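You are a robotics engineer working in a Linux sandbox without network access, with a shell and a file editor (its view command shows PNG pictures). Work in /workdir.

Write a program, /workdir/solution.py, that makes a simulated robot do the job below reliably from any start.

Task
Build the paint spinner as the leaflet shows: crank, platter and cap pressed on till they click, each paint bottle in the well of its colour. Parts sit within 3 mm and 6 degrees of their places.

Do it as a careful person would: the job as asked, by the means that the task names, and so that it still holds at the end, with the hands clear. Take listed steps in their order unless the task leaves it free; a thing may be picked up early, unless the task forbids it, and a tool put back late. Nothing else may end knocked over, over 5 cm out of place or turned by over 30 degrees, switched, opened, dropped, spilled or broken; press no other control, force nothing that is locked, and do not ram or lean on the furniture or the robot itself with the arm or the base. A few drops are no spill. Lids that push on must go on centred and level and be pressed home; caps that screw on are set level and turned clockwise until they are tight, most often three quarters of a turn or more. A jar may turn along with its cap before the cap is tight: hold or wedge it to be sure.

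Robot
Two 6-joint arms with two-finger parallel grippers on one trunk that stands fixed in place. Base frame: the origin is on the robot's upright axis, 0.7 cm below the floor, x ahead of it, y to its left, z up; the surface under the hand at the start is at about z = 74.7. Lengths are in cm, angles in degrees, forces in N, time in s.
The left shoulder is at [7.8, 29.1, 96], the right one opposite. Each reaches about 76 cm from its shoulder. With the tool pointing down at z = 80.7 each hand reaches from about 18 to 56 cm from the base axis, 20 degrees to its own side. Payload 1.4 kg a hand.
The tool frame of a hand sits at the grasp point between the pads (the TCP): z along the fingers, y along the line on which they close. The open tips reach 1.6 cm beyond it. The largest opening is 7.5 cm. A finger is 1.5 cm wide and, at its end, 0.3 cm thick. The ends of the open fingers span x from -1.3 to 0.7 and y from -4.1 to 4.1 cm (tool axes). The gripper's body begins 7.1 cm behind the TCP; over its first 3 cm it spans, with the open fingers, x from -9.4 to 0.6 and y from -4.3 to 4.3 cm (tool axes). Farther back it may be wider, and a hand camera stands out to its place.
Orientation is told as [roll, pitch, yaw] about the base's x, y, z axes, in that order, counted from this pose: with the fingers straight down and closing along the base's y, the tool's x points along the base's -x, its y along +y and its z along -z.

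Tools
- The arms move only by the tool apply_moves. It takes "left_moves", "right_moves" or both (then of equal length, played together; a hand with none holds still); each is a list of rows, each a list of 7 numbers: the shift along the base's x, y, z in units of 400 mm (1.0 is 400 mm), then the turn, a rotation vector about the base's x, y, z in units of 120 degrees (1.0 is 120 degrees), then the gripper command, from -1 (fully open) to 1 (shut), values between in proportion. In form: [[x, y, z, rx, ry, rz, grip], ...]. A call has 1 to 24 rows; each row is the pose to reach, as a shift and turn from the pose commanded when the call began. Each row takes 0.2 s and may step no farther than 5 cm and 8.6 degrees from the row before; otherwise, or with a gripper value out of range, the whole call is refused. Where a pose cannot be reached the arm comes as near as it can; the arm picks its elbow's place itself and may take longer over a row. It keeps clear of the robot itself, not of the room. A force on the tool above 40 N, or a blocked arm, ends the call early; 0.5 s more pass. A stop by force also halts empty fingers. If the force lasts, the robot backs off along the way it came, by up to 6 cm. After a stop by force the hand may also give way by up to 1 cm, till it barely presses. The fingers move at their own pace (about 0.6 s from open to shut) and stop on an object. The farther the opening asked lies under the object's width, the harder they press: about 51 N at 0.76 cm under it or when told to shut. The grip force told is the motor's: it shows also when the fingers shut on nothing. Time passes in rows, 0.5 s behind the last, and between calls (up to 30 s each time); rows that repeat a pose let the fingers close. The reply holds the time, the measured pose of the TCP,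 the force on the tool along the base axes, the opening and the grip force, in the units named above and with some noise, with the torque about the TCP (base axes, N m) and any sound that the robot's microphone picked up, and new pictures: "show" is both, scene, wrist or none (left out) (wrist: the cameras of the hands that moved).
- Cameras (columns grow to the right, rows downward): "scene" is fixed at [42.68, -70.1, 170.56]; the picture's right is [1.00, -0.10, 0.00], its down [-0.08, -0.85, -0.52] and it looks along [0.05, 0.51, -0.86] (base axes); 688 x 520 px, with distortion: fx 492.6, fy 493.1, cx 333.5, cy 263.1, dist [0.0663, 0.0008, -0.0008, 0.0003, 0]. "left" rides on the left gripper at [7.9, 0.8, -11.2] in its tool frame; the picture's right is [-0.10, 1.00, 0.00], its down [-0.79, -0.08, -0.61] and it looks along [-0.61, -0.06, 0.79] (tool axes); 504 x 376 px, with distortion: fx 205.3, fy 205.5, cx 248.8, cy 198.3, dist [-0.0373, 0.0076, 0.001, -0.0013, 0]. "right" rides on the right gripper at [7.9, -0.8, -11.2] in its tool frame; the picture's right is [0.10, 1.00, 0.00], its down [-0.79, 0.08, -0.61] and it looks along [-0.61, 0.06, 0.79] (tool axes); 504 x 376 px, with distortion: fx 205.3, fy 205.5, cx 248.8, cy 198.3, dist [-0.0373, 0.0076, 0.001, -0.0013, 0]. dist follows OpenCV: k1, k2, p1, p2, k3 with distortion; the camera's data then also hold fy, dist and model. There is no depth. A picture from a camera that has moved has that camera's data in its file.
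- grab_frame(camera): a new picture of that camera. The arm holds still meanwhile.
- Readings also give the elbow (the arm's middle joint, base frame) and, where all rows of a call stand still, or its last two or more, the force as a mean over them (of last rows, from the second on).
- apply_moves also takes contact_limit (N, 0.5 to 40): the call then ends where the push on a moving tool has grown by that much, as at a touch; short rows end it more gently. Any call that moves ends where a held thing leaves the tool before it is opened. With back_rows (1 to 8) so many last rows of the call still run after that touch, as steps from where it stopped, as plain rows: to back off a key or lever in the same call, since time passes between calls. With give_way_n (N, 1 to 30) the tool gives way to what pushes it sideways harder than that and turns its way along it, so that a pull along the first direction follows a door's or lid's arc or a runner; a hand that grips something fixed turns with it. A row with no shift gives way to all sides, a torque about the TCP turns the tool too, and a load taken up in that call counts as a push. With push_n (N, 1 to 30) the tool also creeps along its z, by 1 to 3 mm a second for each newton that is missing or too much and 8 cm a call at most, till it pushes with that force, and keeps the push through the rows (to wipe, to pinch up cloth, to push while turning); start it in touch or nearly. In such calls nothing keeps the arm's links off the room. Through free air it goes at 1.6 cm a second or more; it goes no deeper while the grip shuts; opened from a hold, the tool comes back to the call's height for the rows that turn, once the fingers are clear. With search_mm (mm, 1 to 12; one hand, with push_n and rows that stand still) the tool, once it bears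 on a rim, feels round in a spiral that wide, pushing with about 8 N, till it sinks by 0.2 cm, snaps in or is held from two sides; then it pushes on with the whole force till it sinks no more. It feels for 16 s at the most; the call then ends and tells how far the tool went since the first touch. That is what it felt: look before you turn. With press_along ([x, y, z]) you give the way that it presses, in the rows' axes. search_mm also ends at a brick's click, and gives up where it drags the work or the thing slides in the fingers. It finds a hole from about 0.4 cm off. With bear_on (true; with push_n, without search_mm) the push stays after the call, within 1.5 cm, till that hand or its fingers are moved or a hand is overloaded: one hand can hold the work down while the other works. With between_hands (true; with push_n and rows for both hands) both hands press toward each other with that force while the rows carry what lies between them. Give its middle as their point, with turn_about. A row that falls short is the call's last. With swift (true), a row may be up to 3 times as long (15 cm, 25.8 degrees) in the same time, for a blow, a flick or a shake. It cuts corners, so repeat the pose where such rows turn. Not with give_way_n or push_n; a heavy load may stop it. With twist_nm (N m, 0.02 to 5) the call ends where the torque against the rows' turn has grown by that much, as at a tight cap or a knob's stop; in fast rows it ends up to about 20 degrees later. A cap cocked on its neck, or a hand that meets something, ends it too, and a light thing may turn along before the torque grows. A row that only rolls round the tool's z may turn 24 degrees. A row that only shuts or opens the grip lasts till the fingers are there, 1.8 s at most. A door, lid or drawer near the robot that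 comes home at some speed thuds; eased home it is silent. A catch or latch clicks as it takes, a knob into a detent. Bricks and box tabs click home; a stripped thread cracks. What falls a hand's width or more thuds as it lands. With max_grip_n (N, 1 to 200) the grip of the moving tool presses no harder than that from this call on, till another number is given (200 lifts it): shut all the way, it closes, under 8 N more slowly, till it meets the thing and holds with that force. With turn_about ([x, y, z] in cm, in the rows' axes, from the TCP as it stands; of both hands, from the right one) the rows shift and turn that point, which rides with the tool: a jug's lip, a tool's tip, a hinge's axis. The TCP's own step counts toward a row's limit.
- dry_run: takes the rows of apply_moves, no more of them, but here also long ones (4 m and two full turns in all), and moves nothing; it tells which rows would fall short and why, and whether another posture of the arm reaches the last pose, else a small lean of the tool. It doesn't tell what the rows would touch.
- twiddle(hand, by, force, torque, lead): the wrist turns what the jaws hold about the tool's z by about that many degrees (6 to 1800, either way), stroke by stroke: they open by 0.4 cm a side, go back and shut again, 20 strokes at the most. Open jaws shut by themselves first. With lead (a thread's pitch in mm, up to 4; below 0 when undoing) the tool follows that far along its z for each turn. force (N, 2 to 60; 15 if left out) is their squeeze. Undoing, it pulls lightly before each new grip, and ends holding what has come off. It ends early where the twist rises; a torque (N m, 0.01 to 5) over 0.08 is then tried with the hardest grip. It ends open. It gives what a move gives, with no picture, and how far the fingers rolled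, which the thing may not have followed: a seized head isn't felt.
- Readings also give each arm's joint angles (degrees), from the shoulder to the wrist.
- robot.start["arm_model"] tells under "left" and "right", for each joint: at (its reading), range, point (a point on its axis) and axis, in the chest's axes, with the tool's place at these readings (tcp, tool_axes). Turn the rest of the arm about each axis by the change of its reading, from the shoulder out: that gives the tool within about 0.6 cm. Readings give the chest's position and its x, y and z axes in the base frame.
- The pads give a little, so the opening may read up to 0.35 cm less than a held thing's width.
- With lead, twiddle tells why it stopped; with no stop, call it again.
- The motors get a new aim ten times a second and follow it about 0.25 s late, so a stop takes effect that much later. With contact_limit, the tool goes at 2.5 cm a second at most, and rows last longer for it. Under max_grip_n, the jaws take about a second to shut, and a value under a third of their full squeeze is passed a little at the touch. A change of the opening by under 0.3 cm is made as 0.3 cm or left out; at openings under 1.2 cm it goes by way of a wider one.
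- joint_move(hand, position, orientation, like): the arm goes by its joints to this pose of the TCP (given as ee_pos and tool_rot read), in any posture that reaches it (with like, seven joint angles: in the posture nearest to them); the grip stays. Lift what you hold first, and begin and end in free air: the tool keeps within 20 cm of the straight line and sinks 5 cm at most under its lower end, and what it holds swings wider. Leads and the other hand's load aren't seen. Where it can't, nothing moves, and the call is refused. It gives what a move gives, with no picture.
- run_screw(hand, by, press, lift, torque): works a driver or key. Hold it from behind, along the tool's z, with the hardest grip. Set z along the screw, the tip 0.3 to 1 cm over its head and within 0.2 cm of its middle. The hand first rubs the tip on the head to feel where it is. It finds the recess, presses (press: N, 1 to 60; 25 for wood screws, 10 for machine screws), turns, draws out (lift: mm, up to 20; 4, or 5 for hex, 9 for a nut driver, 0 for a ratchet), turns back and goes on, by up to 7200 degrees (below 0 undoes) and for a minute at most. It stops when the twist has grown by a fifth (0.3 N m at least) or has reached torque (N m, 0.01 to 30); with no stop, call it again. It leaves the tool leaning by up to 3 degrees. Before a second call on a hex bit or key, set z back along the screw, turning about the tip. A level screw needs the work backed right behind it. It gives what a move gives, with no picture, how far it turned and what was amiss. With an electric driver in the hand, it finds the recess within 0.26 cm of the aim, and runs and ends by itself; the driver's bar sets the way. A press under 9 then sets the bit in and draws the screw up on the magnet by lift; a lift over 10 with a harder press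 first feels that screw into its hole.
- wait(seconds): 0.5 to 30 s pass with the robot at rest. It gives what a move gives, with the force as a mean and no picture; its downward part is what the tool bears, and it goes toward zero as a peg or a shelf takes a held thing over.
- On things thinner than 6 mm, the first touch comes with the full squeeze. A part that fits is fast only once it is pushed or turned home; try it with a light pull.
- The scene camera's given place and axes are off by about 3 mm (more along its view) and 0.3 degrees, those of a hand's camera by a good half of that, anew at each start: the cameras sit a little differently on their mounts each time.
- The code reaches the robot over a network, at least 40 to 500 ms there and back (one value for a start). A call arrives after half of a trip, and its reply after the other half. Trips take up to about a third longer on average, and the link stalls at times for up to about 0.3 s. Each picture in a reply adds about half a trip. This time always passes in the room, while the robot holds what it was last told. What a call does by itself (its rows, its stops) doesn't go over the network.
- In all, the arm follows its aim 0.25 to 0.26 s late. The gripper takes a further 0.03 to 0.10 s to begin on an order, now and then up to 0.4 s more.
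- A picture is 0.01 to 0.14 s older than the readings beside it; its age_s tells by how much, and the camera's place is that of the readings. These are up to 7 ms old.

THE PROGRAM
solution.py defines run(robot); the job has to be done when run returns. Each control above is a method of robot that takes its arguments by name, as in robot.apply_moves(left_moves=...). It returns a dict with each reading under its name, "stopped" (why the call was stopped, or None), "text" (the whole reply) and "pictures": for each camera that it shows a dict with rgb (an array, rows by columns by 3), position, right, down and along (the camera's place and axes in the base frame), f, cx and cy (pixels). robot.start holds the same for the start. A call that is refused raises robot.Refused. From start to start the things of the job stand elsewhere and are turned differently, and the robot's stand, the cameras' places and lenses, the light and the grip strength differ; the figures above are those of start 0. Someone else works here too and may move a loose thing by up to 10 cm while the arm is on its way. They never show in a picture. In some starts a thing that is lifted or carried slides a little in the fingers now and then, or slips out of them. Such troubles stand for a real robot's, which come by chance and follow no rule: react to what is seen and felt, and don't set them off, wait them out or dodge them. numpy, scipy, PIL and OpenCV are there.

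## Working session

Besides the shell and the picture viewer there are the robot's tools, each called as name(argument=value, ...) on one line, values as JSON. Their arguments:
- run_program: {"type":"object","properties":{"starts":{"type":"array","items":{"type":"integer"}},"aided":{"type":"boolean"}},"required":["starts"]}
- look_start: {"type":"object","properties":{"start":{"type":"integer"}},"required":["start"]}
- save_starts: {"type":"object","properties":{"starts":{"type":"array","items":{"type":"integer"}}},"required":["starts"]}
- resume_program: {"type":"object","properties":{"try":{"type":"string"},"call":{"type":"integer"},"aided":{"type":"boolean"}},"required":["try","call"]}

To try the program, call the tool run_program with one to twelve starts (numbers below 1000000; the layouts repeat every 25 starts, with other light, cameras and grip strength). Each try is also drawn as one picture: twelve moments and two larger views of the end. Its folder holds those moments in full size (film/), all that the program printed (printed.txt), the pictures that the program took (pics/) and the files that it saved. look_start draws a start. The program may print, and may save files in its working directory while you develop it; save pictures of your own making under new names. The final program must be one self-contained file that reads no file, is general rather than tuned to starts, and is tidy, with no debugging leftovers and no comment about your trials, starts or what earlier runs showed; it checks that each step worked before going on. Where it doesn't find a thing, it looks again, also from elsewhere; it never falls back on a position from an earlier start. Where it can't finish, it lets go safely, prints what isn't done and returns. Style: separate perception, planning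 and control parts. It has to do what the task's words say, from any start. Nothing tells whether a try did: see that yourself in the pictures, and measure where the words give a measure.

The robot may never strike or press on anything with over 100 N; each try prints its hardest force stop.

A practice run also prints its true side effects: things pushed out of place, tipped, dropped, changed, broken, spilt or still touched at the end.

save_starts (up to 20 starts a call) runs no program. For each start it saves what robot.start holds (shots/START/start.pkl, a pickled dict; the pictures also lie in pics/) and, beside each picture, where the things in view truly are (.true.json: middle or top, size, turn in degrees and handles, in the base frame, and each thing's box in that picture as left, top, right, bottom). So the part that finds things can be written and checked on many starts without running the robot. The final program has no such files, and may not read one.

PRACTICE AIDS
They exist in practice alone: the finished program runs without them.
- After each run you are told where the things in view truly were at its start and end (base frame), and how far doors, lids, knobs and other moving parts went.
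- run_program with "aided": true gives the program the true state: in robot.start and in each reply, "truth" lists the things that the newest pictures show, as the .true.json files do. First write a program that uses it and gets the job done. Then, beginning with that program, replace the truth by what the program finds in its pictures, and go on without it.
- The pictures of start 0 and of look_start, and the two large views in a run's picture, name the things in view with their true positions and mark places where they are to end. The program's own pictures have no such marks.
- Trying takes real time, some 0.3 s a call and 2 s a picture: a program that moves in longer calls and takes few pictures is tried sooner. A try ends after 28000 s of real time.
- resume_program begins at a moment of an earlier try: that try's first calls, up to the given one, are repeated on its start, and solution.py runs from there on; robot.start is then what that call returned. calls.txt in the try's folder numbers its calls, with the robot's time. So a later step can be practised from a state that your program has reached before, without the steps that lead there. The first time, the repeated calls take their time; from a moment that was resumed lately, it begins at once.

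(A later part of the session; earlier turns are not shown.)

```bash
cd /workdir && cat src/a_geom.py src/b0_colour.py src/b_shape.py
```

```text
"""Builds the paint spinner: gears, bridge, crank, guard, platter, card, cap, bottles."""
import itertools
import math

import cv2
import numpy as np
from scipy.optimize import least_squares
from scipy.spatial.transform import Rotation

# =====================================================================
# Geometry (cm, degrees; a pose is a 4 x 4 matrix)
# =====================================================================

EX, EY, EZ = np.eye(3)
DOWN = np.diag([-1.0, 1.0, -1.0])
HANDS = ("left", "right")


def vec(*values):
    return np.array(values, float)


def norm(v):
    return float(np.linalg.norm(v))


def unit(v):
    v = np.asarray(v, float)
    return v / np.maximum(np.linalg.norm(v, axis=-1, keepdims=True), 1e-12)


def rot(rotvec):
    """Rotation matrix of a rotation vector in degrees."""
    return cv2.Rodrigues(np.radians(np.asarray(rotvec, float)))[0]


def rotvec_of(matrix):
    return Rotation.from_matrix(matrix[:3, :3]).as_rotvec(degrees=True)


def pose(rotation=None, position=None):
    out = np.eye(4)
    if rotation is not None:
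        out[:3, :3] = rotation
    if position is not None:
        out[:3, 3] = position
    return out


def spun(angle):
    return pose(rot(EZ * angle))


def inv(frame):
    return pose(frame[:3, :3].T, -frame[:3, :3].T @ frame[:3, 3])


def apply(frame, points):
    return np.asarray(points, float) @ frame[:3, :3].T + frame[:3, 3]


def shifted(frame, offset):
    return pose(frame[:3, :3], frame[:3, 3] + offset)


def turned(frame, rotvec, about):
    """The frame turned about a point, all in base axes."""
    r = rot(rotvec)
    return pose(r @ frame[:3, :3], r @ (frame[:3, 3] - about) + about)


def difference(a, b):
    """Shift and rotation vector, in base axes, that lead from pose a to pose b."""
    return b[:3, 3] - a[:3, 3], rotvec_of(b[:3, :3] @ a[:3, :3].T)


def blend(a, b, share):
    shift, turn = difference(a, b)
    return pose(rot(turn * share) @ a[:3, :3], a[:3, 3] + shift * share)


def angle_between(a, b):
    return math.degrees(math.atan2(norm(np.cross(a, b)), float(np.dot(a, b))))


def swing(a, b):
    """Shortest rotation vector that turns direction a into direction b."""
    return unit(np.cross(a, b)) * angle_between(a, b)


def heading(v):
    return math.degrees(math.atan2(v[1], v[0]))


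def levelled(frame, height):
    return shifted(spun(heading(frame[:3, 0])), vec(frame[0, 3], frame[1, 3], height))


def wrap(angle, period=360.0):
    return (angle + period / 2) % period - period / 2


# =====================================================================
# Arm kinematics
# =====================================================================

ARM_ROOT = {"left": vec(6, 30, 96), "right": vec(6, -30, 96)}
SHOULDER_OFFSET, UPPER_ARM, WRIST_DROP = 2.0, 26.4, 7.4
FOREARM, FOREARM_BEND = math.hypot(24.5, 6.0), math.degrees(math.atan2(6.0, 24.5))
WRIST_IN_TOOL = vec(-4.4, 0, -16.63)
JOINT_LOW = vec(-140, -88, 2, -88, -88, -118)
JOINT_HIGH = vec(140, 118, 175, 88, 88, 118)


def arm_points(hand, q):
    """Elbow, end of the forearm and tool pose at the joint angles q."""
    plane = rot(EZ * q[0])

    def link(length, lean):
        return plane @ vec(math.sin(math.radians(lean)), 0, math.cos(math.radians(lean))) * length

    elbow = ARM_ROOT[hand] + link(SHOULDER_OFFSET, 90) + link(UPPER_ARM, q[1])
    forearm = elbow + link(FOREARM, q[1] + q[2] - FOREARM_BEND)
    lean = q[1] + q[2] + q[3]
    r = plane @ rot(EY * (lean - 180)) @ rot(EX * q[4]) @ rot(EZ * q[5]) @ DOWN
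    return elbow, forearm, pose(r, forearm + link(WRIST_DROP, lean) - r @ WRIST_IN_TOOL)


def solve_joints(hand, tools, offsets=np.zeros(6)):
    """Joint readings for tool poses (..., 4, 4), and the degrees left to the nearest limit."""
    r = tools[..., :3, :3]
    wrist = tools[..., :3, 3] + r @ WRIST_IN_TOOL - ARM_ROOT[hand]
    turn = np.arctan2(wrist[..., 1], wrist[..., 0])
    m = r @ DOWN
    c, s = np.cos(turn)[..., None], np.sin(turn)[..., None]
    ahead, aside = c * m[..., 0, :] + s * m[..., 1, :], c * m[..., 1, :] - s * m[..., 0, :]
    lean = np.arctan2(ahead[..., 2], m[..., 2, 2]) + np.pi
    side = -np.arcsin(np.clip(aside[..., 2], -1, 1))
    roll = np.arctan2(aside[..., 0], aside[..., 1])
    out = np.hypot(wrist[..., 0], wrist[..., 1]) - SHOULDER_OFFSET - WRIST_DROP * np.sin(lean)
    up = wrist[..., 2] - WRIST_DROP * np.cos(lean)
    cosine = (out ** 2 + up ** 2 - UPPER_ARM ** 2 - FOREARM ** 2) / (2 * UPPER_ARM * FOREARM)
    bend = np.arccos(np.clip(cosine, -1, 1))
    shoulder = np.arctan2(out, up) - np.arctan2(FOREARM * np.sin(bend), UPPER_ARM + FOREARM * np.cos(bend))
    elbow = bend + math.radians(FOREARM_BEND)
    q = np.degrees(np.stack([turn, shoulder, elbow, lean - shoulder - elbow, side, roll], -1)) - offsets
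    stretch = np.where(cosine < 1, np.degrees(bend) / 2, (1 - cosine) * 100) - max(offsets[2], 0) / 2
    return q, np.minimum(np.minimum(q - JOINT_LOW, JOINT_HIGH - q).min(-1), stretch)


def tool_rotation(yaw, lean, roll=0.0):
    """Fingers down, leaning ahead by lean, that lean pointing along the heading yaw."""
    return rot(EZ * yaw) @ rot(EX * roll) @ rot(-EY * lean) @ DOWN



class ArmModel:
    """Where a hand and its camera truly are at given readings.

    The errors are six joint offsets, a shift of the shoulder and a shift of the tool.
    """

    def __init__(self, hand, mount):
        self.hand, self.mount, self.errors = hand, mount, np.zeros(12)

    def tool_at(self, q, errors=None):
        errors = self.errors if errors is None else errors
        return shifted(arm_points(self.hand, q + errors[:6])[2] @ pose(None, errors[9:]), errors[6:9])

    def joints_for(self, tools):
        ideal = pose(None, -self.errors[6:9]) @ tools @ pose(None, -self.errors[9:])
        return solve_joints(self.hand, ideal, self.errors[:6])

    def outward(self, point):
        """The level vector from the shoulder to a point."""
        return (point - ARM_ROOT[self.hand]) * (1, 1, 0)

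# =====================================================================
# Colours
# =====================================================================

# Hue families as strokes (from, to, width) in (log red/green, log blue/green), table top = (0, 0).
HUES = {
    "table": ((-0.02, 0.01), (0.015, -0.04), 0.03),
    "grey": ((0.085, 0.09), (0.125, 0.01), 0.03),
    "wood": ((0.26, -0.14), (0.39, -0.42), 0.045),
    "red": ((0.65, 0.05), (1.5, -0.15), 0.09),
    "orange": ((0.6, -0.28), (0.85, -0.9), 0.055),
    "yellow": ((0.25, -0.6), (0.33, -2.2), 0.06),
    "green": ((-0.22, -0.18), (-0.9, -0.7), 0.06),
    "blue": ((-0.12, 0.42), (-1.1, 0.95), 0.09),
    "purple": ((0.24, 0.32), (0.55, 0.9), 0.06),
}
HUE_OF = {"white": "grey", "black": "grey", "steel": "grey", "brass": "yellow"}
COLOURS = ("table", "wood", "red", "orange", "yellow", "green", "blue", "purple", "white", "black", "steel", "brass")
COLOUR_INDEX = {name: k for k, name in enumerate(COLOURS)}
ROUGH_TABLE_Z = 74.7
GREY_DISCOUNT = 0.6
EDGE_BIAS = 0.1


# =====================================================================
# Shapes: every thing is a few solids, each lofted through a closed loop of rings
# =====================================================================

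def circle(count):
    a = np.arange(count) * 2 * np.pi / count
    return np.stack([np.cos(a), np.sin(a)], 1) * (1 + 3.3 / count ** 2)


def ring(outline, z):
    return np.column_stack([outline, np.full(len(outline), float(z))])


def lathe(profile, at=(0, 0), count=24):
    """Solid of revolution; the profile (radius, height) runs bottom, outside, top, inside."""
    return np.array([ring(circle(count) * radius + at, z) for radius, z in profile])


def rod(radius, low, high, at=(0, 0), bevel=0.0, count=24):
    top = [(radius, high - bevel), (radius - bevel, high)] if bevel else [(radius, high)]
    return lathe([(0, low), (radius, low)] + top + [(0, high)], at, count)


def tube(inner, outer, low, high, at=(0, 0), count=24):
    return lathe([(inner, low), (outer, low), (outer, high), (inner, high)], at, count)


def loft(rings):
    return np.array([rings[0] * 0 + rings[0].mean(0), *rings, rings[-1] * 0 + rings[-1].mean(0)])


def prism(outline, low, high):
    return loft([ring(outline, low), ring(outline, high)])


def oblong(half_x, half_y, at=(0, 0), corner=0.0):
    points = []
    for k, (sx, sy) in enumerate(((1, 1), (-1, 1), (-1, -1), (1, -1))):
        for a in np.radians(np.linspace(0, 90, 4 if corner else 1) + 90 * k):
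            points.append((sx * (half_x - corner) + corner * np.cos(a), sy * (half_y - corner) + corner * np.sin(a)))
    return np.array(points) + at


def toothed(count, flank):
    """Gear outline with a tooth on +x; flank lists (radius, half width) from root to tip."""
    side = [(radius, math.asin(half / radius)) for radius, half in flank]
    tooth = [(radius, -a) for radius, a in side] + side[::-1]
    return np.array([(radius * math.cos(a + 2 * np.pi * k / count), radius * math.sin(a + 2 * np.pi * k / count))
                     for k in range(count) for radius, a in tooth])


def holed_plate(x0, x1, half_y, high, hole_x, radius):
    corners = np.array([(x1, -half_y), (x1, half_y), (x0, half_y), (x0, -half_y)])
    outer = np.concatenate([np.linspace(corners[k], corners[(k + 1) % 4], 5, endpoint=False) for k in range(4)])
    inner = circle(20) @ rot(EZ * 45)[:2, :2] * radius + (hole_x, 0)
    return np.array([ring(inner, 0), ring(outer, 0), ring(outer, high), ring(inner, high)])


class Shape:
    """Quad mesh made of (colour, solid) pairs."""

    def __init__(self, *solids):
        points, quads, edges, colours, self.spans = [], [], [], [], []
        first = 0
        for colour, rings in solids:
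            here = first + np.arange(rings.shape[0] * rings.shape[1]).reshape(rings.shape[:2])
            round_, up = np.roll(here, -1, 1), np.roll(here, -1, 0)
            points.append(rings.reshape(-1, 3))
            quads.append(np.stack([here, round_, np.roll(up, -1, 1), up], -1).reshape(-1, 4))
            edges.append(np.stack([here, round_, here, np.roll(here, 1, 0)], -1).reshape(-1, 4))
            edges.append(np.stack([up, here, here, np.roll(here, 1, 1)], -1).reshape(-1, 4))
            colours.append(np.full(here.size, COLOUR_INDEX[colour]))
            self.spans.append((first, first + here.size))
            first += here.size
        self.points, self.quads = np.concatenate(points), np.concatenate(quads)
        self.edges, self.colours = np.concatenate(edges), np.concatenate(colours)
        self.middle = (self.points.min(0) + self.points.max(0)) / 2
        self.radius = float(np.linalg.norm(self.points - self.middle, axis=1).max())
        self.hulls = []
        for a, b in self.spans:
            low, high = self.points[a:b].min(0), self.points[a:b].max(0)
            radii = np.linalg.norm((self.points[a:b] - (low + high) / 2)[:, :2], axis=1)
            self.hulls.append(((low + high) / 2, (high - low) / 2, radii.min(), radii.max()))

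    def distance(self, points):
        """Rough distance of points (..., 3) from the shape: each solid counts as a box and a tube."""
        least = np.full(points.shape[:-1], np.inf)
        for middle, half, inner, outer in self.hulls:
            x, y, z = np.moveaxis(abs(points - middle), -1, 0)
            radius = np.sqrt(x * x + y * y)
            aside = np.maximum(np.maximum(x - half[0], y - half[1]), np.maximum(radius - outer, inner - radius))
            above = z - half[2]
            least = np.minimum(least, np.where((aside > 0) & (above > 0), np.sqrt(aside ** 2 + above ** 2),
                                               np.maximum(aside, above)))
        return least


class Posed:
    """A shape as it stands before a camera: casts rays and gives its outline."""

    def __init__(self, shape, in_camera):
        self.shape = shape
        self.points = apply(in_camera, shape.points)
        corners = self.points[shape.quads]
        normals = np.cross(corners[:, 2] - corners[:, 0], corners[:, 3] - corners[:, 1])
        offsets = np.einsum("ij,ij->i", normals, corners.mean(1))
        self.front, self.back = offsets < -1e-9, offsets > 1e-9
        self.faces = np.flatnonzero(self.front)
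        corners = corners[self.faces]
        self.fences = np.cross(corners, np.roll(corners, -1, 1)).transpose(1, 2, 0).astype(np.float32)
        self.planes = (normals[self.faces] / offsets[self.faces, None]).T.astype(np.float32)
        self.cones = []
        for a, b in shape.spans:
            rays = unit(self.points[a:b])
            axis = unit(rays.min(0) + rays.max(0))
            least = float((rays @ axis).min())
            self.cones.append((axis, least if least > 0 else -1.0, *np.searchsorted(self.faces, (a, b))))

    def cast(self, rays):
        """Nearness (1 / distance, 0 for a miss) and colour of the first face on each unit ray."""
        nearness, colour = np.zeros(len(rays)), np.full(len(rays), -1)
        for axis, least, a, b in self.cones:
            chosen = np.flatnonzero(rays @ axis >= least)
            if a == b or not len(chosen):
                continue
            part = rays[chosen].astype(np.float32)
            inside = (part @ self.fences[:, :, a:b]).max(0) <= 1e-6
            near = np.where(inside, part @ self.planes[:, a:b], 0).max(1)
            wins = near > nearness[chosen]
            nearness[chosen[wins]] = near[wins]
            colour[chosen[wins]] = self.shape.colours[self.faces[a]]
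        return nearness, colour

    def outline_edges(self):
        """Vertex pairs of the edges between front and back faces, wound like the front face."""
        e = self.shape.edges
        return np.concatenate([e[self.front[e[:, 2]] & self.back[e[:, 3]]][:, :2],
                               e[self.back[e[:, 2]] & self.front[e[:, 3]]][:, 1::-1]])


def cast_all(bodies, rays):
    """Nearness, colour and index of the first of several posed shapes on each ray."""
    nearness, colour, owner = np.zeros(len(rays)), np.full(len(rays), -1), np.full(len(rays), -1)
    for k, body in enumerate(bodies):
        near, hue = body.cast(rays)
        wins = near > nearness
        nearness[wins], colour[wins], owner[wins] = near[wins], hue[wins], k
    return nearness, colour, owner
```

```bash
cd /workdir && cat src/c_model.py
```

```text
# =====================================================================
# The kit and the hand (a thing's frame is at its bottom centre, z up)
# =====================================================================

BASE, BRIDGE, CRANK, GUARD = "spinner base", "gear bridge", "orange crank", "splash guard"
PLATTER, CARD, CAP = "black platter", "round card", "purple cap"
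GEARS = ("red gear", "yellow gear", "blue gear")
BOTTLES = ("blue paint bottle", "yellow paint bottle", "red paint bottle")
BOARDS = {"gear board": (BRIDGE, vec(0, -0.5, 0)), "bowl board": (CARD, vec(6.8, -6, 0))}
PARTS = (*GEARS, BRIDGE, CRANK, GUARD, PLATTER, CARD, CAP, *BOTTLES)

DECK, BOARD_TOP = 2.0, 0.8
AXLE_Y, WELL_Y = 2.52, -6.2
AXLE_X = {"red": -6.0, "yellow": -1.445, "blue": 5.5}
AXLE_TOP = {"red": 6.1, "yellow": 4.5, "blue": 6.1}
WELL_X = {"red": 1.0, "yellow": 6.0, "blue": 11.0}
POST_X, POST_TOP = (-10.0, 11.62), 4.98
TEETH = {"red gear": 10, "yellow gear": 20, "blue gear": 26}
COLLAR_X, KNOB_X = -6.83, 2.92


def base_shape():
    solids = [("wood", loft([ring(oblong(13.985 - cut, 8.968 - cut, corner=1.41 - cut), z)
                             for cut, z in ((0.1, 0.23), (0, 0.33), (0, DECK - 0.095), (0.095, DECK))]))]
    for colour, x in AXLE_X.items():
        solids += [("steel", rod(0.295, DECK, AXLE_TOP[colour], (x, AXLE_Y), 0.08, 12)),
                   ("brass", rod(0.647, DECK, DECK + 0.1, (x, AXLE_Y), count=12)),
                   (colour, tube(1.632, 1.932, DECK, DECK + 1.62, (WELL_X[colour], WELL_Y), 32))]
    for x in POST_X:
        solids += [("wood", prism(oblong(0.76, 1.95, (x, AXLE_Y)), DECK, POST_TOP)),
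                   ("steel", rod(0.3, POST_TOP, POST_TOP + 0.7, (x, AXLE_Y), 0.1, 12))]
    return Shape(*solids)


def board_shape(half_x, pegs, blocks=()):
    return Shape(("wood", prism(oblong(half_x, 14), 0, BOARD_TOP)),
                 *[("wood", rod(radius, BOARD_TOP, top, (x, y), count=10)) for x, y, radius, top in pegs],
                 *[("wood", prism(oblong(a, b, (x, y)), BOARD_TOP, top)) for x, y, a, b, top in blocks])


def gear_shape(colour, flank, *shaft):
    return Shape((colour, prism(toothed(TEETH[colour + " gear"], flank), 0, 0.91)),
                 *[(colour, solid) for solid in shaft])


def bridge_shape():
    cuts, holes = (-12.2, -9, 0, 8, 12.2), ((-10.81, 0.443), (COLLAR_X, 0.972), (4.68, 0.972), (10.81, 0.443))
    collar = lathe([(0.972, 0.57), (1.4, 0.57), (1.4, 1.57), (1.2, 1.8), (0.972, 1.8)], (COLLAR_X, 0))
    return Shape(*[("green", holed_plate(cuts[k], cuts[k + 1], 2.48, 0.57, *hole)) for k, hole in enumerate(holes)],
                 ("green", collar))


def crank_shape():
    return Shape(("orange", rod(1.094, 0, 1.97)),
                 ("orange", prism(oblong(KNOB_X / 2 + 0.79, 0.79, (KNOB_X / 2, 0), 0.78), 1.48, 1.93)),
                 ("orange", lathe([(0, 1.93), (0.708, 1.93), (0.838, 3.97), (0.493, 4.6), (0, 4.6)], (KNOB_X, 0))))


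def guard_shape():
    return Shape(("white", tube(1.44, 6.4, 0, 0.3, count=48)),
                 ("white", lathe([(6.2, 0), (6.4, 0), (6.62, 0.33), (6.95, 4.6), (6.68, 4.6)], count=48)))


def platter_shape():
    return Shape(("black", rod(1.0, 0, 1.5)), ("black", rod(5.2, 1.5, 1.8, count=48)),
                 ("black", rod(0.6, 1.8, 3.6, bevel=0.1)))


def bottle_shape(colour):
    return Shape((colour, lathe([(0, 0), (1.4, 0), (1.51, 0.15), (1.51, 1.92), (0, 1.92)])),
                 ("white", rod(1.51, 1.92, 4.15)),
                 (colour, lathe([(0, 4.15), (1.51, 4.15), (1.51, 5.08), (0.83, 5.86), (0, 5.86)])),
                 ("white", rod(0.91, 5.86, 6.8)),
                 ("white", lathe([(0, 6.8), (0.43, 6.8), (0.19, 8.4), (0, 8.4)], count=12)))


class Kind:
    """A thing's shape, its telling colour, the turn that maps it on itself, and the ways it can rest."""

    def __init__(self, shape, colour, period, *tipped):
        self.shape, self.colour, self.period = shape, colour, period
        self.round = period < 90
        self.anchor = shape.points[shape.colours == COLOUR_INDEX[colour]].mean(0)
        self.stances = [pose(rot(turn), -EZ * (shape.points @ rot(turn)[2]).min()) for turn in (EZ * 0, *tipped)]


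KINDS = {
    BASE: Kind(base_shape(), "yellow", 360),
    "red gear": Kind(gear_shape("red", [(1.124, 0.243), (1.5, 0.202), (1.772, 0.078)],
                                rod(0.78, 0.91, 5.33), rod(0.58, 5.33, 6.6, bevel=0.1)), "red", 36, EY * 102),
    "yellow gear": Kind(gear_shape("yellow", [(2.619, 0.258), (3.0, 0.204), (3.27, 0.077)],
                                   rod(0.865, 0.91, 2.67)), "yellow", 18, EY * 144, EY * 180),
    "blue gear": Kind(gear_shape("blue", [(3.534, 0.259), (3.9, 0.2), (4.18, 0.086)],
                                 rod(0.878, 0.91, 4.33), rod(0.576, 4.33, 5.81, bevel=0.1)), "blue", 360 / 26, EY * 126),
    BRIDGE: Kind(bridge_shape(), "green", 360),
    CRANK: Kind(crank_shape(), "orange", 360, EX * 90, EX * -90),
    GUARD: Kind(guard_shape(), "white", 0),
    PLATTER: Kind(platter_shape(), "black", 0),
    CARD: Kind(Shape(("white", tube(0.955, 5.0, 0, 0.145, count=48))), "white", 0),
    CAP: Kind(Shape(("purple", lathe([(0, 0), (1.365, 0), (1.202, 2.3), (0.893, 2.7), (0, 2.7)]))),
              "purple", 0, EY * 94, EY * 180),
    **{name: Kind(bottle_shape(name.split()[0]), name.split()[0], 0, EY * 90) for name in BOTTLES},
    "gear board": Kind(board_shape(13, [(-8.5, 9.5, 0.3, 2.2), (-1.3, 9, 0.3, 2.2), (7.3, 8.5, 0.3, 2.2), (-10, -9, 0.5, 1.8)],
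                                   [(-6.9, -9, 0.5, 1, 2.2), (-9, -0.5, 1, 2, 2.0), (9, -0.5, 1, 2, 2.0)]), "wood", 360),
    "bowl board": Kind(board_shape(13.5, [(-6, -8, 0.5, 1.8), (6.8, 6.5, 0.5, 1.8), (6.8, -6, 1.5, 3.0), (6.8, -6, 0.45, 4.0)]),
                       "wood", 360),
}

# How high above the table a thing's foot is first sought, and how unsure that is.
RESTING_HEIGHT = {BASE: (0.0, 0.8), BRIDGE: (2.0, 0.8), CARD: (3.0, 1.0), **{board: (0.0, 0.2) for board in BOARDS}}

# A finger's cross sections from root to tip: z, x of the slanted edge, thickness, relief of the inner face.
FINGER = np.array([(-7, -9.4, 2.6, 0.3), (-5.5, -9.4, 2.45, 0.27), (-4, -6.5, 1.93, 0.21), (-2, -4.2, 1.12, 0.14),
                   (-1, -2.94, 0.712, 0.1), (0.3, -1.9, 0.506, 0.05), (1.6, -0.5, 0.274, 0.0)])
FINGER_EDGE, FINGER_TIP, FULL_OPENING = 0.6, 1.6, 7.5


def fingers_shape(gap):
    def section(side, z, slant, thickness, relief):
        edge = FINGER_EDGE + relief / 6
        return ring(oblong((edge - slant) / 2, (thickness - relief) / 2,
                           ((edge + slant) / 2, side * (gap + thickness + relief) / 2)), z)

    return Shape(*[("black", loft([section(side, *row) for row in FINGER])) for side in (1, -1)])


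PALM = Shape(("black", prism(oblong(5, 3.9, (-4.4, 0)), -14, -6.1)))


def hand_points(gap):
    """Points on the fingers, the gripper's body, the wrist and the camera, in the tool frame."""
    points = []
    for z in (1.6, 0.8, 0, -1, -2, -3.2, -4.4, -5.5):
        slant, thickness = (np.interp(z, FINGER[:, 0], FINGER[:, k]) for k in (1, 2))
        across = np.linspace(slant, FINGER_EDGE, math.ceil((FINGER_EDGE - slant) / 1.6) + 1)
        points += [(x, side * (gap / 2 + thickness), z) for x in across for side in (1, -1)]
        points += [(x, side * gap / 2, z) for x in (slant, FINGER_EDGE) for side in (1, -1)]
    points += [(x, y, z) for x in np.linspace(-9.4, 0.6, 5) for y in np.linspace(-4.3, 4.3, 5) for z in (-6.2, -8, -10)
               if z > -7 or abs(y) > 4 or abs(x + 4.4) > 4]
    points += [(x - 4.4, y, z) for x, y in circle(8) * 3.2 for z in (-13, -17, -21, -26)]
    points += [(x, y, z) for x in (7.0, 10.2) for y in (-2.1, 0, 2.1) for z in (-10.5, -13.6)]
    points += [(x, 0, -12) for x in (2.5, 4.5)]
    return np.array(points, float)
```

```bash
cd /workdir && cat src/d_vision.py
```

```text
# =====================================================================
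# Perception: pictures, colours and outline fitting
# =====================================================================

CHROMA_STEP, CHROMA_LOW, CHROMA_CELLS = 0.01, -2.2, 400


def chroma_table():
    """Chance of every hue family over a grid of (log red/green, log blue/green)."""
    axis = CHROMA_LOW + CHROMA_STEP * np.arange(CHROMA_CELLS)
    grid = np.stack(np.meshgrid(axis, axis, indexing="ij"), -1).reshape(-1, 2)
    weights = {}
    for name, (a, b, width) in HUES.items():
        along = np.subtract(b, a)
        share = np.clip((grid - a) @ along / (along @ along), 0, 1)
        off = np.linalg.norm(grid - a - share[:, None] * along, axis=1) / width
        weights[name] = (1 + off ** 2 / 4) ** -3.5
    total = sum(weights.values())
    return {name: (weight / total).astype(np.float32) for name, weight in weights.items()}


CHROMA = chroma_table()


def sample(image, pixels):
    return cv2.remap(image, pixels.astype(np.float32), None, cv2.INTER_LINEAR, borderMode=cv2.BORDER_REPLICATE)


class Picture:
    """One camera picture, colour balanced on the table top."""

    def __init__(self, data, tints):
        self.rgb = np.asarray(data["rgb"], np.float32)
        self.data = data  #DEV
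        self.size = vec(self.rgb.shape[1], self.rgb.shape[0])
        self.focal = vec(data["f"], data.get("fy", data["f"]))
        self.centre = vec(data["cx"], data["cy"])
        self.lens = np.asarray(data.get("dist", np.zeros(5)), float)
        axes = Rotation.from_matrix(np.array([data["right"], data["down"], data["along"]]).T).as_matrix()
        self.told = pose(axes, data["position"])
        self.camera = self.told
        self.hand = []
        smooth = cv2.GaussianBlur(self.rgb, (0, 0), 0.6)
        level = np.log(smooth / self._table_colour(smooth, tints) + 0.06)
        cells = np.clip(((level[..., ::2] - level[..., 1:2]) - CHROMA_LOW) / CHROMA_STEP + 0.5, 0, CHROMA_CELLS - 1)
        self._cells = cells.astype(np.int32) @ np.int32([CHROMA_CELLS, 1])
        self.brightness = level[..., 1]
        self._chances = {}

    def _table_colour(self, smooth, tints):
        """The table's colour; tints collects this camera's colour cast from picture to picture."""
        rows, columns = np.mgrid[2:smooth.shape[0]:5, 2:smooth.shape[1]:5].reshape(2, -1)
        rays = self.rays(np.stack([columns, rows], 1)) @ self.told[:3, :3].T
        eye = self.told[:3, 3]
        spots = eye + rays * ((ROUGH_TABLE_Z - eye[2]) / np.minimum(rays[:, 2], -1e-3))[:, None]
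        pixels = smooth[rows, columns][(abs(spots[:, 0] - 60) < 40) & (abs(spots[:, 1]) < 80)] + 1
        tint = np.log(pixels[:, ::2] / pixels[:, 1:2])
        greenish = (tint.mean(1) < -0.04) & (tint.mean(1) > -0.25) & (tint[:, 0] < 0.06) & (pixels[:, 1] > 60)
        guess = np.median(tints if tints else tint[greenish] if greenish.any() else [(-0.05, -0.15)], axis=0)
        for _ in range(4):
            close = (np.linalg.norm(tint - guess, axis=1) < 0.04) & (pixels[:, 1] > 60)
            if close.sum() < 60:
                break
            guess = np.median(tint[close], axis=0)
        if close.sum() > 400 and len(tints) < 9:
            tints.append(guess)
        guess = np.median(tints, axis=0) if tints else guess
        level = np.median(pixels[close, 1]) if close.sum() >= 30 else np.percentile(smooth[..., 1], 75)
        return (level * np.exp([guess[0], 0, guess[1]])).astype(np.float32)

    def chance(self, colour):
        """Per pixel, how likely it shows this colour."""
        if colour not in self._chances:
            found = CHROMA[HUE_OF.get(colour, colour)][self._cells]
            if colour == "white":
                found = found * np.clip((self.brightness + 0.85) / 0.45, 0, 1)
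            elif colour == "black":
                found = found + CHROMA["table"][self._cells] * np.clip((-0.9 - self.brightness) / 0.4, 0, 1)
                found = found * np.clip((0.05 - self.brightness) / 0.5, 0, 1)
            self._chances[colour] = found.astype(np.float32)
        return self._chances[colour]

    def project(self, points):
        """Pixels of points given in the camera's frame."""
        x, y = np.moveaxis(np.clip(points[..., :2] / np.maximum(points[..., 2:], 1e-3), -2, 2), -1, 0)
        k1, k2, p1, p2, k3 = self.lens
        r2 = x * x + y * y
        gain = 1 + r2 * (k1 + r2 * (k2 + r2 * k3))
        bent = np.stack([x * gain + 2 * p1 * x * y + p2 * (r2 + 2 * x * x),
                         y * gain + 2 * p2 * x * y + p1 * (r2 + 2 * y * y)], -1)
        return bent * self.focal + self.centre

    def rays(self, pixels):
        flat = ((np.asarray(pixels, float) - self.centre) / self.focal).reshape(-1, 1, 2)
        flat = cv2.undistortPoints(flat, np.eye(3), self.lens)[:, 0]
        return unit(np.column_stack([flat, np.ones(len(flat))]))

    def within(self, pixels, margin):
        return np.all((pixels >= margin) & (pixels <= self.size - 1 - margin), axis=-1)


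class View:
    """A picture, its camera's pose in some frame, and the other things that it shows."""

    def __init__(self, picture, camera, others=()):
        self.picture, self.camera, self.into = picture, camera, inv(camera)
        self.others = [Posed(shape, self.into @ place) for shape, place in others]

    def outline(self, shape, place, spacing=2.5):
        """Visible outline samples: points in the shape's frame, outward pixel normals, colours."""
        picture, body = self.picture, Posed(shape, self.into @ place)
        edges = body.outline_edges()
        edges = edges[(body.points[edges, 2] > 0.5).any(1)]
        ends = body.points[edges]
        lengths = np.linalg.norm(unit(ends[:, 1]) - unit(ends[:, 0]), axis=1) * picture.focal[0]
        marks = np.concatenate([[0], np.cumsum(lengths)])
        spacing = min(spacing, max(marks[-1] / 150, 0.7))
        along = np.arange(spacing / 2, marks[-1], spacing)
        which = np.searchsorted(marks, along, side="right") - 1
        share = (along - marks[which]) / lengths[which]
        far = np.linalg.norm(ends[which], axis=2)
        share = (share * far[:, 0] / (share * far[:, 0] + (1 - share) * far[:, 1]))[:, None]
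        points = ends[which, 0] * (1 - share) + ends[which, 1] * share
        pixels = picture.project(points)
        ahead = unit(picture.project(points + 0.01 * unit(ends[which, 1] - ends[which, 0])) - pixels)
        normals = np.stack([-ahead[:, 1], ahead[:, 0]], 1)
        keep = np.flatnonzero(picture.within(pixels, 4) & (points[:, 2] > 1))
        if not len(keep):
            return np.zeros((0, 3)), np.zeros((0, 2)), np.zeros(0, int)
        points, pixels, normals = points[keep], pixels[keep], normals[keep]
        colours = shape.colours[edges[which[keep], 0]]
        outward = picture.rays(pixels + normals) - picture.rays(pixels)
        rays = np.concatenate([unit(unit(points) + outward * step) for step in (0.05, 2.2, -1.8)])
        nearness, hue, owner = (a.reshape(3, -1) for a in cast_all([body] + self.others, rays))
        hidden = nearness * (np.linalg.norm(points, axis=1) - vec(0.06, 1.0, 1.0)[:, None]) > 1
        good = ~hidden[0] & (hue[0] != colours) & (hue[1] != colours) & (hue[2] == colours) & (owner[2] == 0)
        good &= ~(hidden[1] & (owner[1] > 0))
        self.trace = edges[which[keep]][good], share[keep][good]  #DEV
        return apply(inv(self.into @ place), points[good]), normals[good], colours[good]

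    def find_edges(self, pixels, normals, colours, reach):
        """Per sample, the offset along its normal at which its colour ends, and how clearly."""
        steps = np.arange(-2 * reach - 8, 2 * reach + 9) * 0.5
        line = pixels[:, None] + steps[None, :, None] * normals[:, None]
        aside = normals[:, None, ::-1] * (0.7, -0.7)
        inside = np.zeros(line.shape[:2], np.float32)
        for colour in np.unique(colours):
            rows, chance = colours == colour, self.picture.chance(COLOURS[colour])
            inside[rows] = (sample(chance, line[rows] + aside[rows]) + sample(chance, line[rows] - aside[rows])) / 2
        rgb = (sample(self.picture.rgb, line + aside) + sample(self.picture.rgb, line - aside)) / 2
        kernel = np.float32([[0.5, 1, 1, 1, 0.8, 0.4, 0, -0.4, -0.8, -1, -1, -1, -0.5]]) / 4.7
        drop = cv2.filter2D(inside, -1, kernel, borderType=cv2.BORDER_REPLICATE)
        best = np.argmax(np.where(abs(steps) <= reach, drop * (1 - 0.35 * (steps / reach) ** 2), -1), axis=1)
        rows = np.arange(len(best))
        slope = cv2.filter2D(rgb, -1, np.float32([[1, 2, 0, -2, -1]]) / 4, borderType=cv2.BORDER_REPLICATE)
        change = rgb[rows, best - 4] - rgb[rows, best + 4]
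        change = unit(change - GREY_DISCOUNT * change.mean(1, keepdims=True))
        strength = np.einsum("nsc,nc->ns", slope, change)
        near = abs(np.arange(len(steps)) - best[:, None])
        peak = np.argmax(np.where(near <= 4, strength * (1 - 0.02 * near ** 2), -1e3), axis=1)
        a, b, c = (strength[rows, peak + k] for k in (-1, 0, 1))
        offset = steps[peak] + np.clip(0.25 * (a - c) / np.minimum(a - 2 * b + c, -1e-3), -0.5, 0.5)
        clarity = np.clip((drop[rows, best] - 0.2) / 0.3, 0, 1) * np.clip(b / 3, 0, 1)
        return offset, clarity * self.picture.within(pixels + offset[:, None] * normals, 2)

    def polygons(self, shape, place):
        """Colour and pixel hull of each solid, in the order in which to paint them."""
        points = apply(self.into @ place, shape.points)
        rank = apply(place, shape.points)[:, 2] - 0.05 * np.linalg.norm(points, axis=1)
        pixels = self.picture.project(points).astype(np.float32)
        return [(COLOURS[shape.colours[a]], cv2.convexHull(pixels[a:b])[:, 0])
                for a, b in sorted(shape.spans, key=lambda span: rank[span[0]:span[1]].mean())
                if points[a:b, 2].min() > 1]

    def fill(self, shape, place):
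        """How well the inside of a shape has its colours, and the share of it that is in sight."""
        body = Posed(shape, self.into @ place)
        pixels = self.picture.project(body.points)
        low, high = pixels.min(0), pixels.max(0)
        if body.points[:, 2].min() < 1 or not self.picture.within(pixels, 0).any():
            return 0.0, 0.0
        pixels = low + (np.mgrid[0:20, 0:20].reshape(2, -1).T + 0.5) / 20 * (high - low)
        rays = self.picture.rays(pixels)
        nearness, colours = body.cast(rays)
        seen = (nearness > cast_all(self.others, rays)[0] * 0.98) & self.picture.within(pixels, 0)
        spots = np.rint(pixels[seen]).astype(int)
        chances = [self.picture.chance(COLOURS[colour])[y, x] for colour, (x, y) in zip(colours[seen], spots)]
        return (float(np.mean(chances)), seen.sum() / (nearness > 0).sum()) if chances else (0.0, 0.0)


class Fit:
    """A fitted pose, its covariance, and the share of the outline that the picture confirms."""

    def __init__(self, place, covariance, support, count):
        self.place, self.covariance, self.support, self.count = place, covariance, support, count

    def good(self, support=0.6, count=25):
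        return self.support >= support and self.count >= count


def nudge(step):
    return pose(rot(step[3:6]), step[:3])


def fit_outline(views, shape, expected, pivot, sigmas, reaches=(10, 5, 3, 2), start=None):
    """Moves a shape till its outline lies on the pictures' edges.

    It may stray from the expected pose by sigmas: three shifts and three turns in the pivot's frame.
    """
    stiffness = 1 / np.append(sigmas, EDGE_BIAS) ** 2
    local = inv(pivot) @ expected
    begin = np.eye(4) if start is None else inv(pivot) @ start @ inv(local)
    state = np.concatenate([begin[:3, 3], rotvec_of(begin), [0]])
    normal, support, count = np.diag(stiffness), 0.0, 0
    for reach in reaches:
        place, matches = pivot @ nudge(state) @ local, []
        for view in views:
            points, normals, colours = view.outline(shape, place)
            if len(points):
                pixels = view.picture.project(apply(view.into @ place, points))
                offset, clarity = view.find_edges(pixels, normals, colours, reach)
                matches.append((view, apply(local, points), normals, pixels + offset[:, None] * normals, clarity))
        count = sum(len(match[1]) for match in matches)
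        if count < 6:
            return Fit(place, np.linalg.inv(normal)[:6, :6], 0.0, count)
        noise = 0.3 ** 2 * max(1.0, count / 40)
        for scale in np.geomspace(reach * 0.6, max(reach * 0.15, 0.4), 4):
            normal, pull, confirmed = np.diag(stiffness), -stiffness * state, 0
            for view, points, normals, targets, clarity in matches:
                frame, arms = view.into @ pivot, points @ rot(state[3:6]).T
                seen = apply(frame, arms + state[:3])
                miss = np.einsum("ij,ij->i", targets - view.picture.project(seen), normals) - state[6]
                slope = normals * view.picture.focal / seen[:, 2:]
                slope = np.column_stack([slope, -(slope * seen[:, :2]).sum(1) / seen[:, 2]]) @ frame[:3, :3]
                jacobian = np.column_stack([slope, np.radians(np.cross(arms, slope)), np.ones(len(miss))])
                weight = clarity / (1 + (miss / scale) ** 2 / 2) ** 2 / noise
                normal = normal + jacobian.T @ (jacobian * weight[:, None])
                pull = pull + jacobian.T @ (weight * miss)
                confirmed += np.sum((clarity > 0.3) & (abs(miss) < 1.0))
            state = state + np.linalg.solve(normal, pull)
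            support = confirmed / count
    return Fit(pivot @ nudge(state) @ local, np.linalg.inv(normal)[:6, :6], float(support), count)
```

```bash
cd /workdir && cat src/e_find.py src/f_plan.py
```

```text
def fit_thing(view, name, expected, sigmas, reaches, pivot=None):
    """Fits one thing of the kit; a gear is tried with its teeth in several places."""
    kind = KINDS[name]
    pivot = pose(None, apply(expected, kind.shape.middle)) if pivot is None else pivot
    fits = [fit_outline([view], kind.shape, expected, pivot, sigmas, reaches)]
    if name in TEETH and 0.25 < fits[0].support < 0.9:
        for turn in (spun(kind.period * share) for share in (-0.25, 0.25, 0.5)):
            fits.append(fit_outline([view], kind.shape, expected @ turn, pivot, sigmas, (4, 3, 2, 2), fits[0].place @ turn))
    return max(fits, key=lambda fit: fit.support)


# =====================================================================
# Perception: finding things and keeping track of them
# =====================================================================

WORKSPACE = (vec(15, -80), vec(88, 80))


def match_template(picture, polygons, colour, slack):
    """Slides painted polygons over the picture: the best score and its shift in pixels."""
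    corners = np.concatenate([hull for _, hull in polygons])
    extent = max(np.ptp(corners, axis=0).max(), 4)
    scale = min(1.5, 48 / extent)
    origin = corners.min(0) - 5 / scale
    size = np.ceil(np.ptp(corners, axis=0) * scale).astype(int) + 11
    labels = np.full(size[::-1], 255, np.uint8)
    for name, hull in polygons:
        cv2.fillConvexPoly(labels, np.rint((hull - origin) * scale * 8).astype(np.int32), COLOUR_INDEX[name], shift=3)
    pad = int(min(slack * scale, 60)) + 14
    warp = np.column_stack([np.eye(2) * scale, pad - origin * scale])

    def share(name, mask):
        window = cv2.warpAffine(picture.chance(name), warp, tuple(map(int, size + 2 * pad)))
        return cv2.matchTemplate(window, mask.astype(np.float32) / np.float32(mask.sum()), cv2.TM_CCORR)

    inside = labels != 255
    around = cv2.dilate(inside.astype(np.uint8), np.ones((9, 9), np.uint8)).astype(bool) & ~inside
    shares = [share(COLOURS[k], labels == k) for k in np.unique(labels[inside]) if COLOURS[k] not in ("steel", "brass")]
    _, score, _, peak = cv2.minMaxLoc(np.mean(shares, axis=0) - share(colour, around))
    return score, (np.array(peak) - pad) / scale


class Scene:
    """Where the things are: loose ones in the robot's frame, mounted ones in the frame of the base."""

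    def __init__(self):
        self.table = ROUGH_TABLE_Z
        self.loose, self.mounted = {}, {}

    def place(self, name):
        return self.loose[BASE] @ self.mounted[name] if name in self.mounted else self.loose.get(name)

    def bodies(self, *without):
        return [(KINDS[name].shape, self.place(name)) for name in (*self.loose, *self.mounted) if name not in without]

    def view(self, picture, *without):
        return View(picture, picture.camera, picture.hand + self.bodies(*without))

    def _spot(self, picture, pixel, height):
        """The point at a height above the table that a pixel shows, or None outside the workspace."""
        eye, ray = picture.camera[:3, 3], picture.camera[:3, :3] @ picture.rays(pixel)[0]
        spot = eye + ray * (self.table + height - eye[2]) / min(ray[2], -1e-3)
        return spot if np.all((spot[:2] > WORKSPACE[0]) & (spot[:2] < WORKSPACE[1])) else None

    def _blobs(self, view, name):
        """Middles and half sizes of the patches of a thing's colour that nothing known explains."""
        kind, picture = KINDS[name], view.picture
        mask = (picture.chance(kind.colour) > 0.5).astype(np.uint8)
        for shape, place in self.bodies(name) + picture.hand:
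            for colour, hull in view.polygons(shape, place):
                if colour == kind.colour:
                    cv2.fillConvexPoly(mask, np.rint(hull).astype(np.int32), 0)
        large = kind.colour in ("white", "black", "wood", "green")
        mask = cv2.morphologyEx(mask, cv2.MORPH_OPEN, np.ones((5, 5) if large else (2, 2), np.uint8))
        _, _, stats, middles = cv2.connectedComponentsWithStats(mask)
        blobs = []
        for (_, _, width, height, count), middle in zip(stats[1:], middles[1:]):
            spot = self._spot(picture, middle, 2.0)
            if spot is not None:
                area = count * (apply(view.into, spot)[2] / picture.focal[0]) ** 2
                if (12 if large else 1) < area < 12 * kind.shape.radius ** 2:
                    blobs.append((area, middle, max(width, height) / 2))
        return [blob[1:] for blob in sorted(blobs, key=lambda blob: -blob[0])[:5]]

    def _guesses(self, view, name):
        """Poses in which the thing would cover a patch of its colour, the best first."""
        kind, picture, guesses = KINDS[name], view.picture, []
        if name in BOARDS:
            return self._board_guesses(name)
        turns = np.arange(0, 360, 10 if kind.shape.radius > 10 else 20)
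        stances = [spun(turn) @ stance for stance in kind.stances
                   for turn in ([0] if kind.round and abs(stance[2, 2]) > 0.99 else turns)]
        for middle, slack in self._blobs(view, name):
            for stance in stances:
                anchor = apply(stance, kind.anchor)
                height = anchor[2] + RESTING_HEIGHT.get(name, (0.4,))[0]
                spot = self._spot(picture, middle, height)
                polygons = spot is not None and view.polygons(kind.shape, shifted(stance, spot - anchor))
                if polygons:
                    score, shift = match_template(picture, polygons, kind.colour, slack)
                    spot = self._spot(picture, middle + shift, height)
                    if spot is not None and score > 0.3:
                        guesses.append((score, shifted(stance, spot - anchor)))
        return [place for _, place in sorted(guesses, key=lambda guess: -guess[0] - 0.03 * guess[1][2, 2])[:3]]

    def _board_guesses(self, name):
        """A board lies under the part that it holds up, and faces about the same way as the base."""
        part, spot = BOARDS[name]
        if part not in self.loose:
            return []
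        under = vec(*self.loose[part][:2, 3], self.table)
        facing = heading(self.loose[BASE if KINDS[part].round else part][:3, 0])
        return [shifted(spun(facing + turn), under) @ pose(None, -spot) for turn in (0, -12, 12)]

    def find(self, name, pictures, tilt=None):
        """Seeks a thing anywhere in the pictures and notes its pose; tells whether it was found."""
        kind, views = KINDS[name], [self.view(picture, name) for picture in pictures]
        height = RESTING_HEIGHT.get(name, (0.4, 0.5))[1]
        tilt = tilt or (0.3 if name in (BASE, *BOARDS) else 5.0)
        best, best_score = None, 0.0
        for view in views:
            for guess in self._guesses(view, name):
                scale = view.picture.focal[0] / norm(apply(view.into, guess[:3, 3]))
                reach = int(np.clip(scale * kind.shape.radius * 0.25, 4, 18))
                fit = fit_thing(view, name, guess, (2, 2, height, tilt, tilt, 15), (reach, reach // 2 + 2, 3, 2))
                fills = np.array([other.fill(kind.shape, fit.place) for other in views]) if fit.good(0.55) else None
                if fills is None or fills[views.index(view)].min() < 0.4:
                    continue
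                fill = np.average(fills[:, 0], weights=fills[:, 1])
                score = fit.support * fill * (1 + 0.05 * math.log(scale * fills[views.index(view), 1] ** 2))
                score -= 0.03 * ((fit.place[2, 3] - guess[2, 3]) ** 2 + 1 - guess[2, 2])
                DEV.note('cand', name, views.index(view), fit.place[:3, 3], fit.support, fit.count, fill, score)  #DEV
                if fill > 0.5 and score > best_score:
                    best, best_score = fit.place, score
        if best is not None:
            self.loose[name] = best
        return best is not None

    def track(self, name, picture):
        """Refreshes a loose thing's pose from a close picture; tells whether it is seen there."""
        view = self.view(picture, name)
        fit = fit_thing(view, name, self.loose[name], (0.6, 0.6, 0.4, 5, 5, 8), (12, 7, 4, 2, 2))
        DEV.fit('track', view, name, fit)  #DEV
        if fit.good(0.7, 40) and view.fill(KINDS[name].shape, fit.place)[0] > 0.6:
            self.loose[name] = fit.place
            return True
        return self.find(name, [picture])


# =====================================================================
# Perception: calibrating an arm from its own pictures
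# =====================================================================

ERROR_SIGMAS = vec(10, 1.5, 2, 5, 3, 4, 10, 10, 10, 0.15, 0.15, 0.2)
POSTURE_NOISE = vec(0.1, 0.1, 0.1, 0.2, 0.2, 0.2)


def fit_mount(model, pictures):
    """Corrects the camera's place on the hand by the outline of the open fingers."""
    views = [View(picture, model.mount) for picture in pictures]
    fit = fit_outline(views, fingers_shape(FULL_OPENING), np.eye(4), np.eye(4), (0.2, 0.2, 0.2, 0.05, 0.05, 0.05),
                      (9, 5, 3, 2))
    DEV.note('mount', fit.place[:3, 3], fit.support, (inv(fit.place) @ model.mount)[:3, 3])  #DEV
    if fit.good(0.4):
        model.mount = inv(fit.place) @ model.mount


def fit_errors(model, sightings):
    """Fits the arm's errors to (joints, true camera pose, covariance); gives each sighting's misfit."""
    def misfits(errors):
        return np.concatenate([weight @ np.concatenate(difference(model.tool_at(q, errors), camera @ inv(model.mount)))
                               for (q, camera, _), weight in zip(sightings, weights)] + [errors / ERROR_SIGMAS])

    weights = [np.linalg.inv(np.linalg.cholesky(spread + np.diag(POSTURE_NOISE ** 2))) for _, _, spread in sightings]
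    result = least_squares(misfits, model.errors, loss="soft_l1", f_scale=2.0, x_scale=ERROR_SIGMAS, max_nfev=12)
    model.errors = result.x
    return np.linalg.norm(result.fun[:-12].reshape(-1, 6), axis=1)


def settle_frame(model, sightings, base, level):
    """Takes out of the arm's errors what is an error in the base's pose, and gives that pose.

    The readings of the tool's place are right on average. The height is only touched if level is set.
    """
    base = turned(base, -EZ * model.errors[0], ARM_ROOT[model.hand] + model.errors[6:9])
    model.errors[0] = 0
    drift = np.mean([model.tool_at(q)[:3, 3] - arm_points(model.hand, q)[2][:3, 3] for q, _, _ in sightings], axis=0)
    drift *= (1, 1, level)
    model.errors[6:9] -= drift
    return shifted(base, -drift)


# =====================================================================
# Planning: clearance, paths and places to look from
# =====================================================================

CRUISE_HEIGHT, CRUISE_RADIUS = 10.5, 56.0
PARKED = {"left": vec(60, -10, 105, 60, 0, 0), "right": vec(-60, -10, 105, 60, 0, 0)}


def distances(scene, cloud, *without):
    """How far points are from the table and the things on it, counted up to 3 cm."""
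    least = np.minimum(cloud[..., 2] - scene.table, 3.0)
    low, high = cloud.reshape(-1, 3).min(0), cloud.reshape(-1, 3).max(0)
    for shape, place in scene.bodies(*without):
        middle = apply(place, shape.middle)
        if norm(middle - np.clip(middle, low, high)) < shape.radius + 3:
            local = apply(inv(place), cloud)
            near = np.all((local > shape.points.min(0) - 3) & (local < shape.points.max(0) + 3), axis=-1)
            least[near] = np.minimum(least[near], shape.distance(local[near]))
    return least


def clearance(scene, tools, points, *without):
    """For each tool pose, the least distance of the given points of the hand."""
    tools = np.asarray(tools)
    return distances(scene, points @ np.swapaxes(tools[..., :3, :3], -1, -2) + tools[..., None, :3, 3], *without).min(-1)


def nearest_joints(model, tool):
    """Joints that reach a pose, or come close to it within their limits."""
    low = JOINT_LOW + (1, 1, FOREARM_BEND + 2, 1, 1, 1)
    return np.clip(model.joints_for(tool)[0], low, JOINT_HIGH - 1)


def between(a, b):
    """Joint postures from a (left out) to b, a few degrees apart."""
    return list(np.linspace(a, b, int(abs(b - a).max() / 3) + 2)[1:])


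def climb(model, tool, points, floor):
    """Postures that raise the hand till all its points are above a floor, then draw it in."""
    path = [nearest_joints(model, tool)]
    while apply(model.tool_at(path[-1]), points)[:, 2].min() < floor and len(path) < 25:
        tool = shifted(tool, EZ * 1.5)
        path.append(nearest_joints(model, tool))
    outward = model.outward(tool[:3, 3])
    for back in np.arange(2, norm(outward) - CRUISE_RADIUS, 2):
        path.append(nearest_joints(model, shifted(tool, -unit(outward) * back)))
    return path


def plan_path(scene, model, start, goal, points, *without):
    """Joint postures from one tool pose to another: straight if near and free, else over everything."""
    def room(path):
        return clearance(scene, [model.tool_at(q) for q in path], points, *without)

    path = between(nearest_joints(model, start), nearest_joints(model, goal))
    if norm(difference(start, goal)[0]) < 12 and room(path).min() > 1.2:
        return path
    for extra in (0, 3, 6, 10):
        floor = scene.table + CRUISE_HEIGHT + extra
        up, down = climb(model, start, points, floor), climb(model, goal, points, floor)
        across = between(up[-1], down[-1])
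        lowest = min(apply(model.tool_at(q), points)[:, 2].min() for q in across)
        if room(across).min() > 1.2 and lowest > scene.table + CRUISE_HEIGHT - 1:
            break
    return up[1:] + across + down[-2::-1]


def look_pose(model, target, distance, turn=0.0, lean=0.0, floor=0.0):
    """A reachable tool pose whose camera has the target in the free half of its picture, or None."""
    sight, points = rot(EY * -16) @ EZ, hand_points(FULL_OPENING)
    for farther, more in sorted(itertools.product(range(0, 24, 3), range(-20, 50, 5)), key=lambda c: c[0] * 3 + abs(c[1])):
        rotation = tool_rotation(heading(model.outward(target)) + turn, lean + more)
        tool = pose(rotation, target - rotation @ (model.mount[:3, 3] + sight * (distance + farther)))
        if model.joints_for(tool)[1] > 5 and apply(tool, points)[:, 2].min() > floor:
            return tool
    return None


def survey_poses(model, table, turn):
    """High tool poses from which the hand's camera sees that arm's side of the table."""
    side, poses = (1 if model.hand == "left" else -1), []
    for bearing, radius, height, lean in ((-50, 27, 24, 5), (-12, 48, 23, 22), (25, 48, 23, 22), (25, 27, 24, 5)):
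        yaw = side * bearing + turn
        spot = ARM_ROOT[model.hand] * (1, 1, 0) + rot(EZ * yaw) @ vec(radius, 0, table + height)
        poses.append(pose(tool_rotation(yaw, lean), spot))
    return poses


def kit_area(scene):
    """The outline round all that stands on the table: within it there is sure to be table."""
    return cv2.convexHull(np.concatenate([apply(place, shape.points)[:, :2] for shape, place in scene.bodies()]).astype(np.float32))
```

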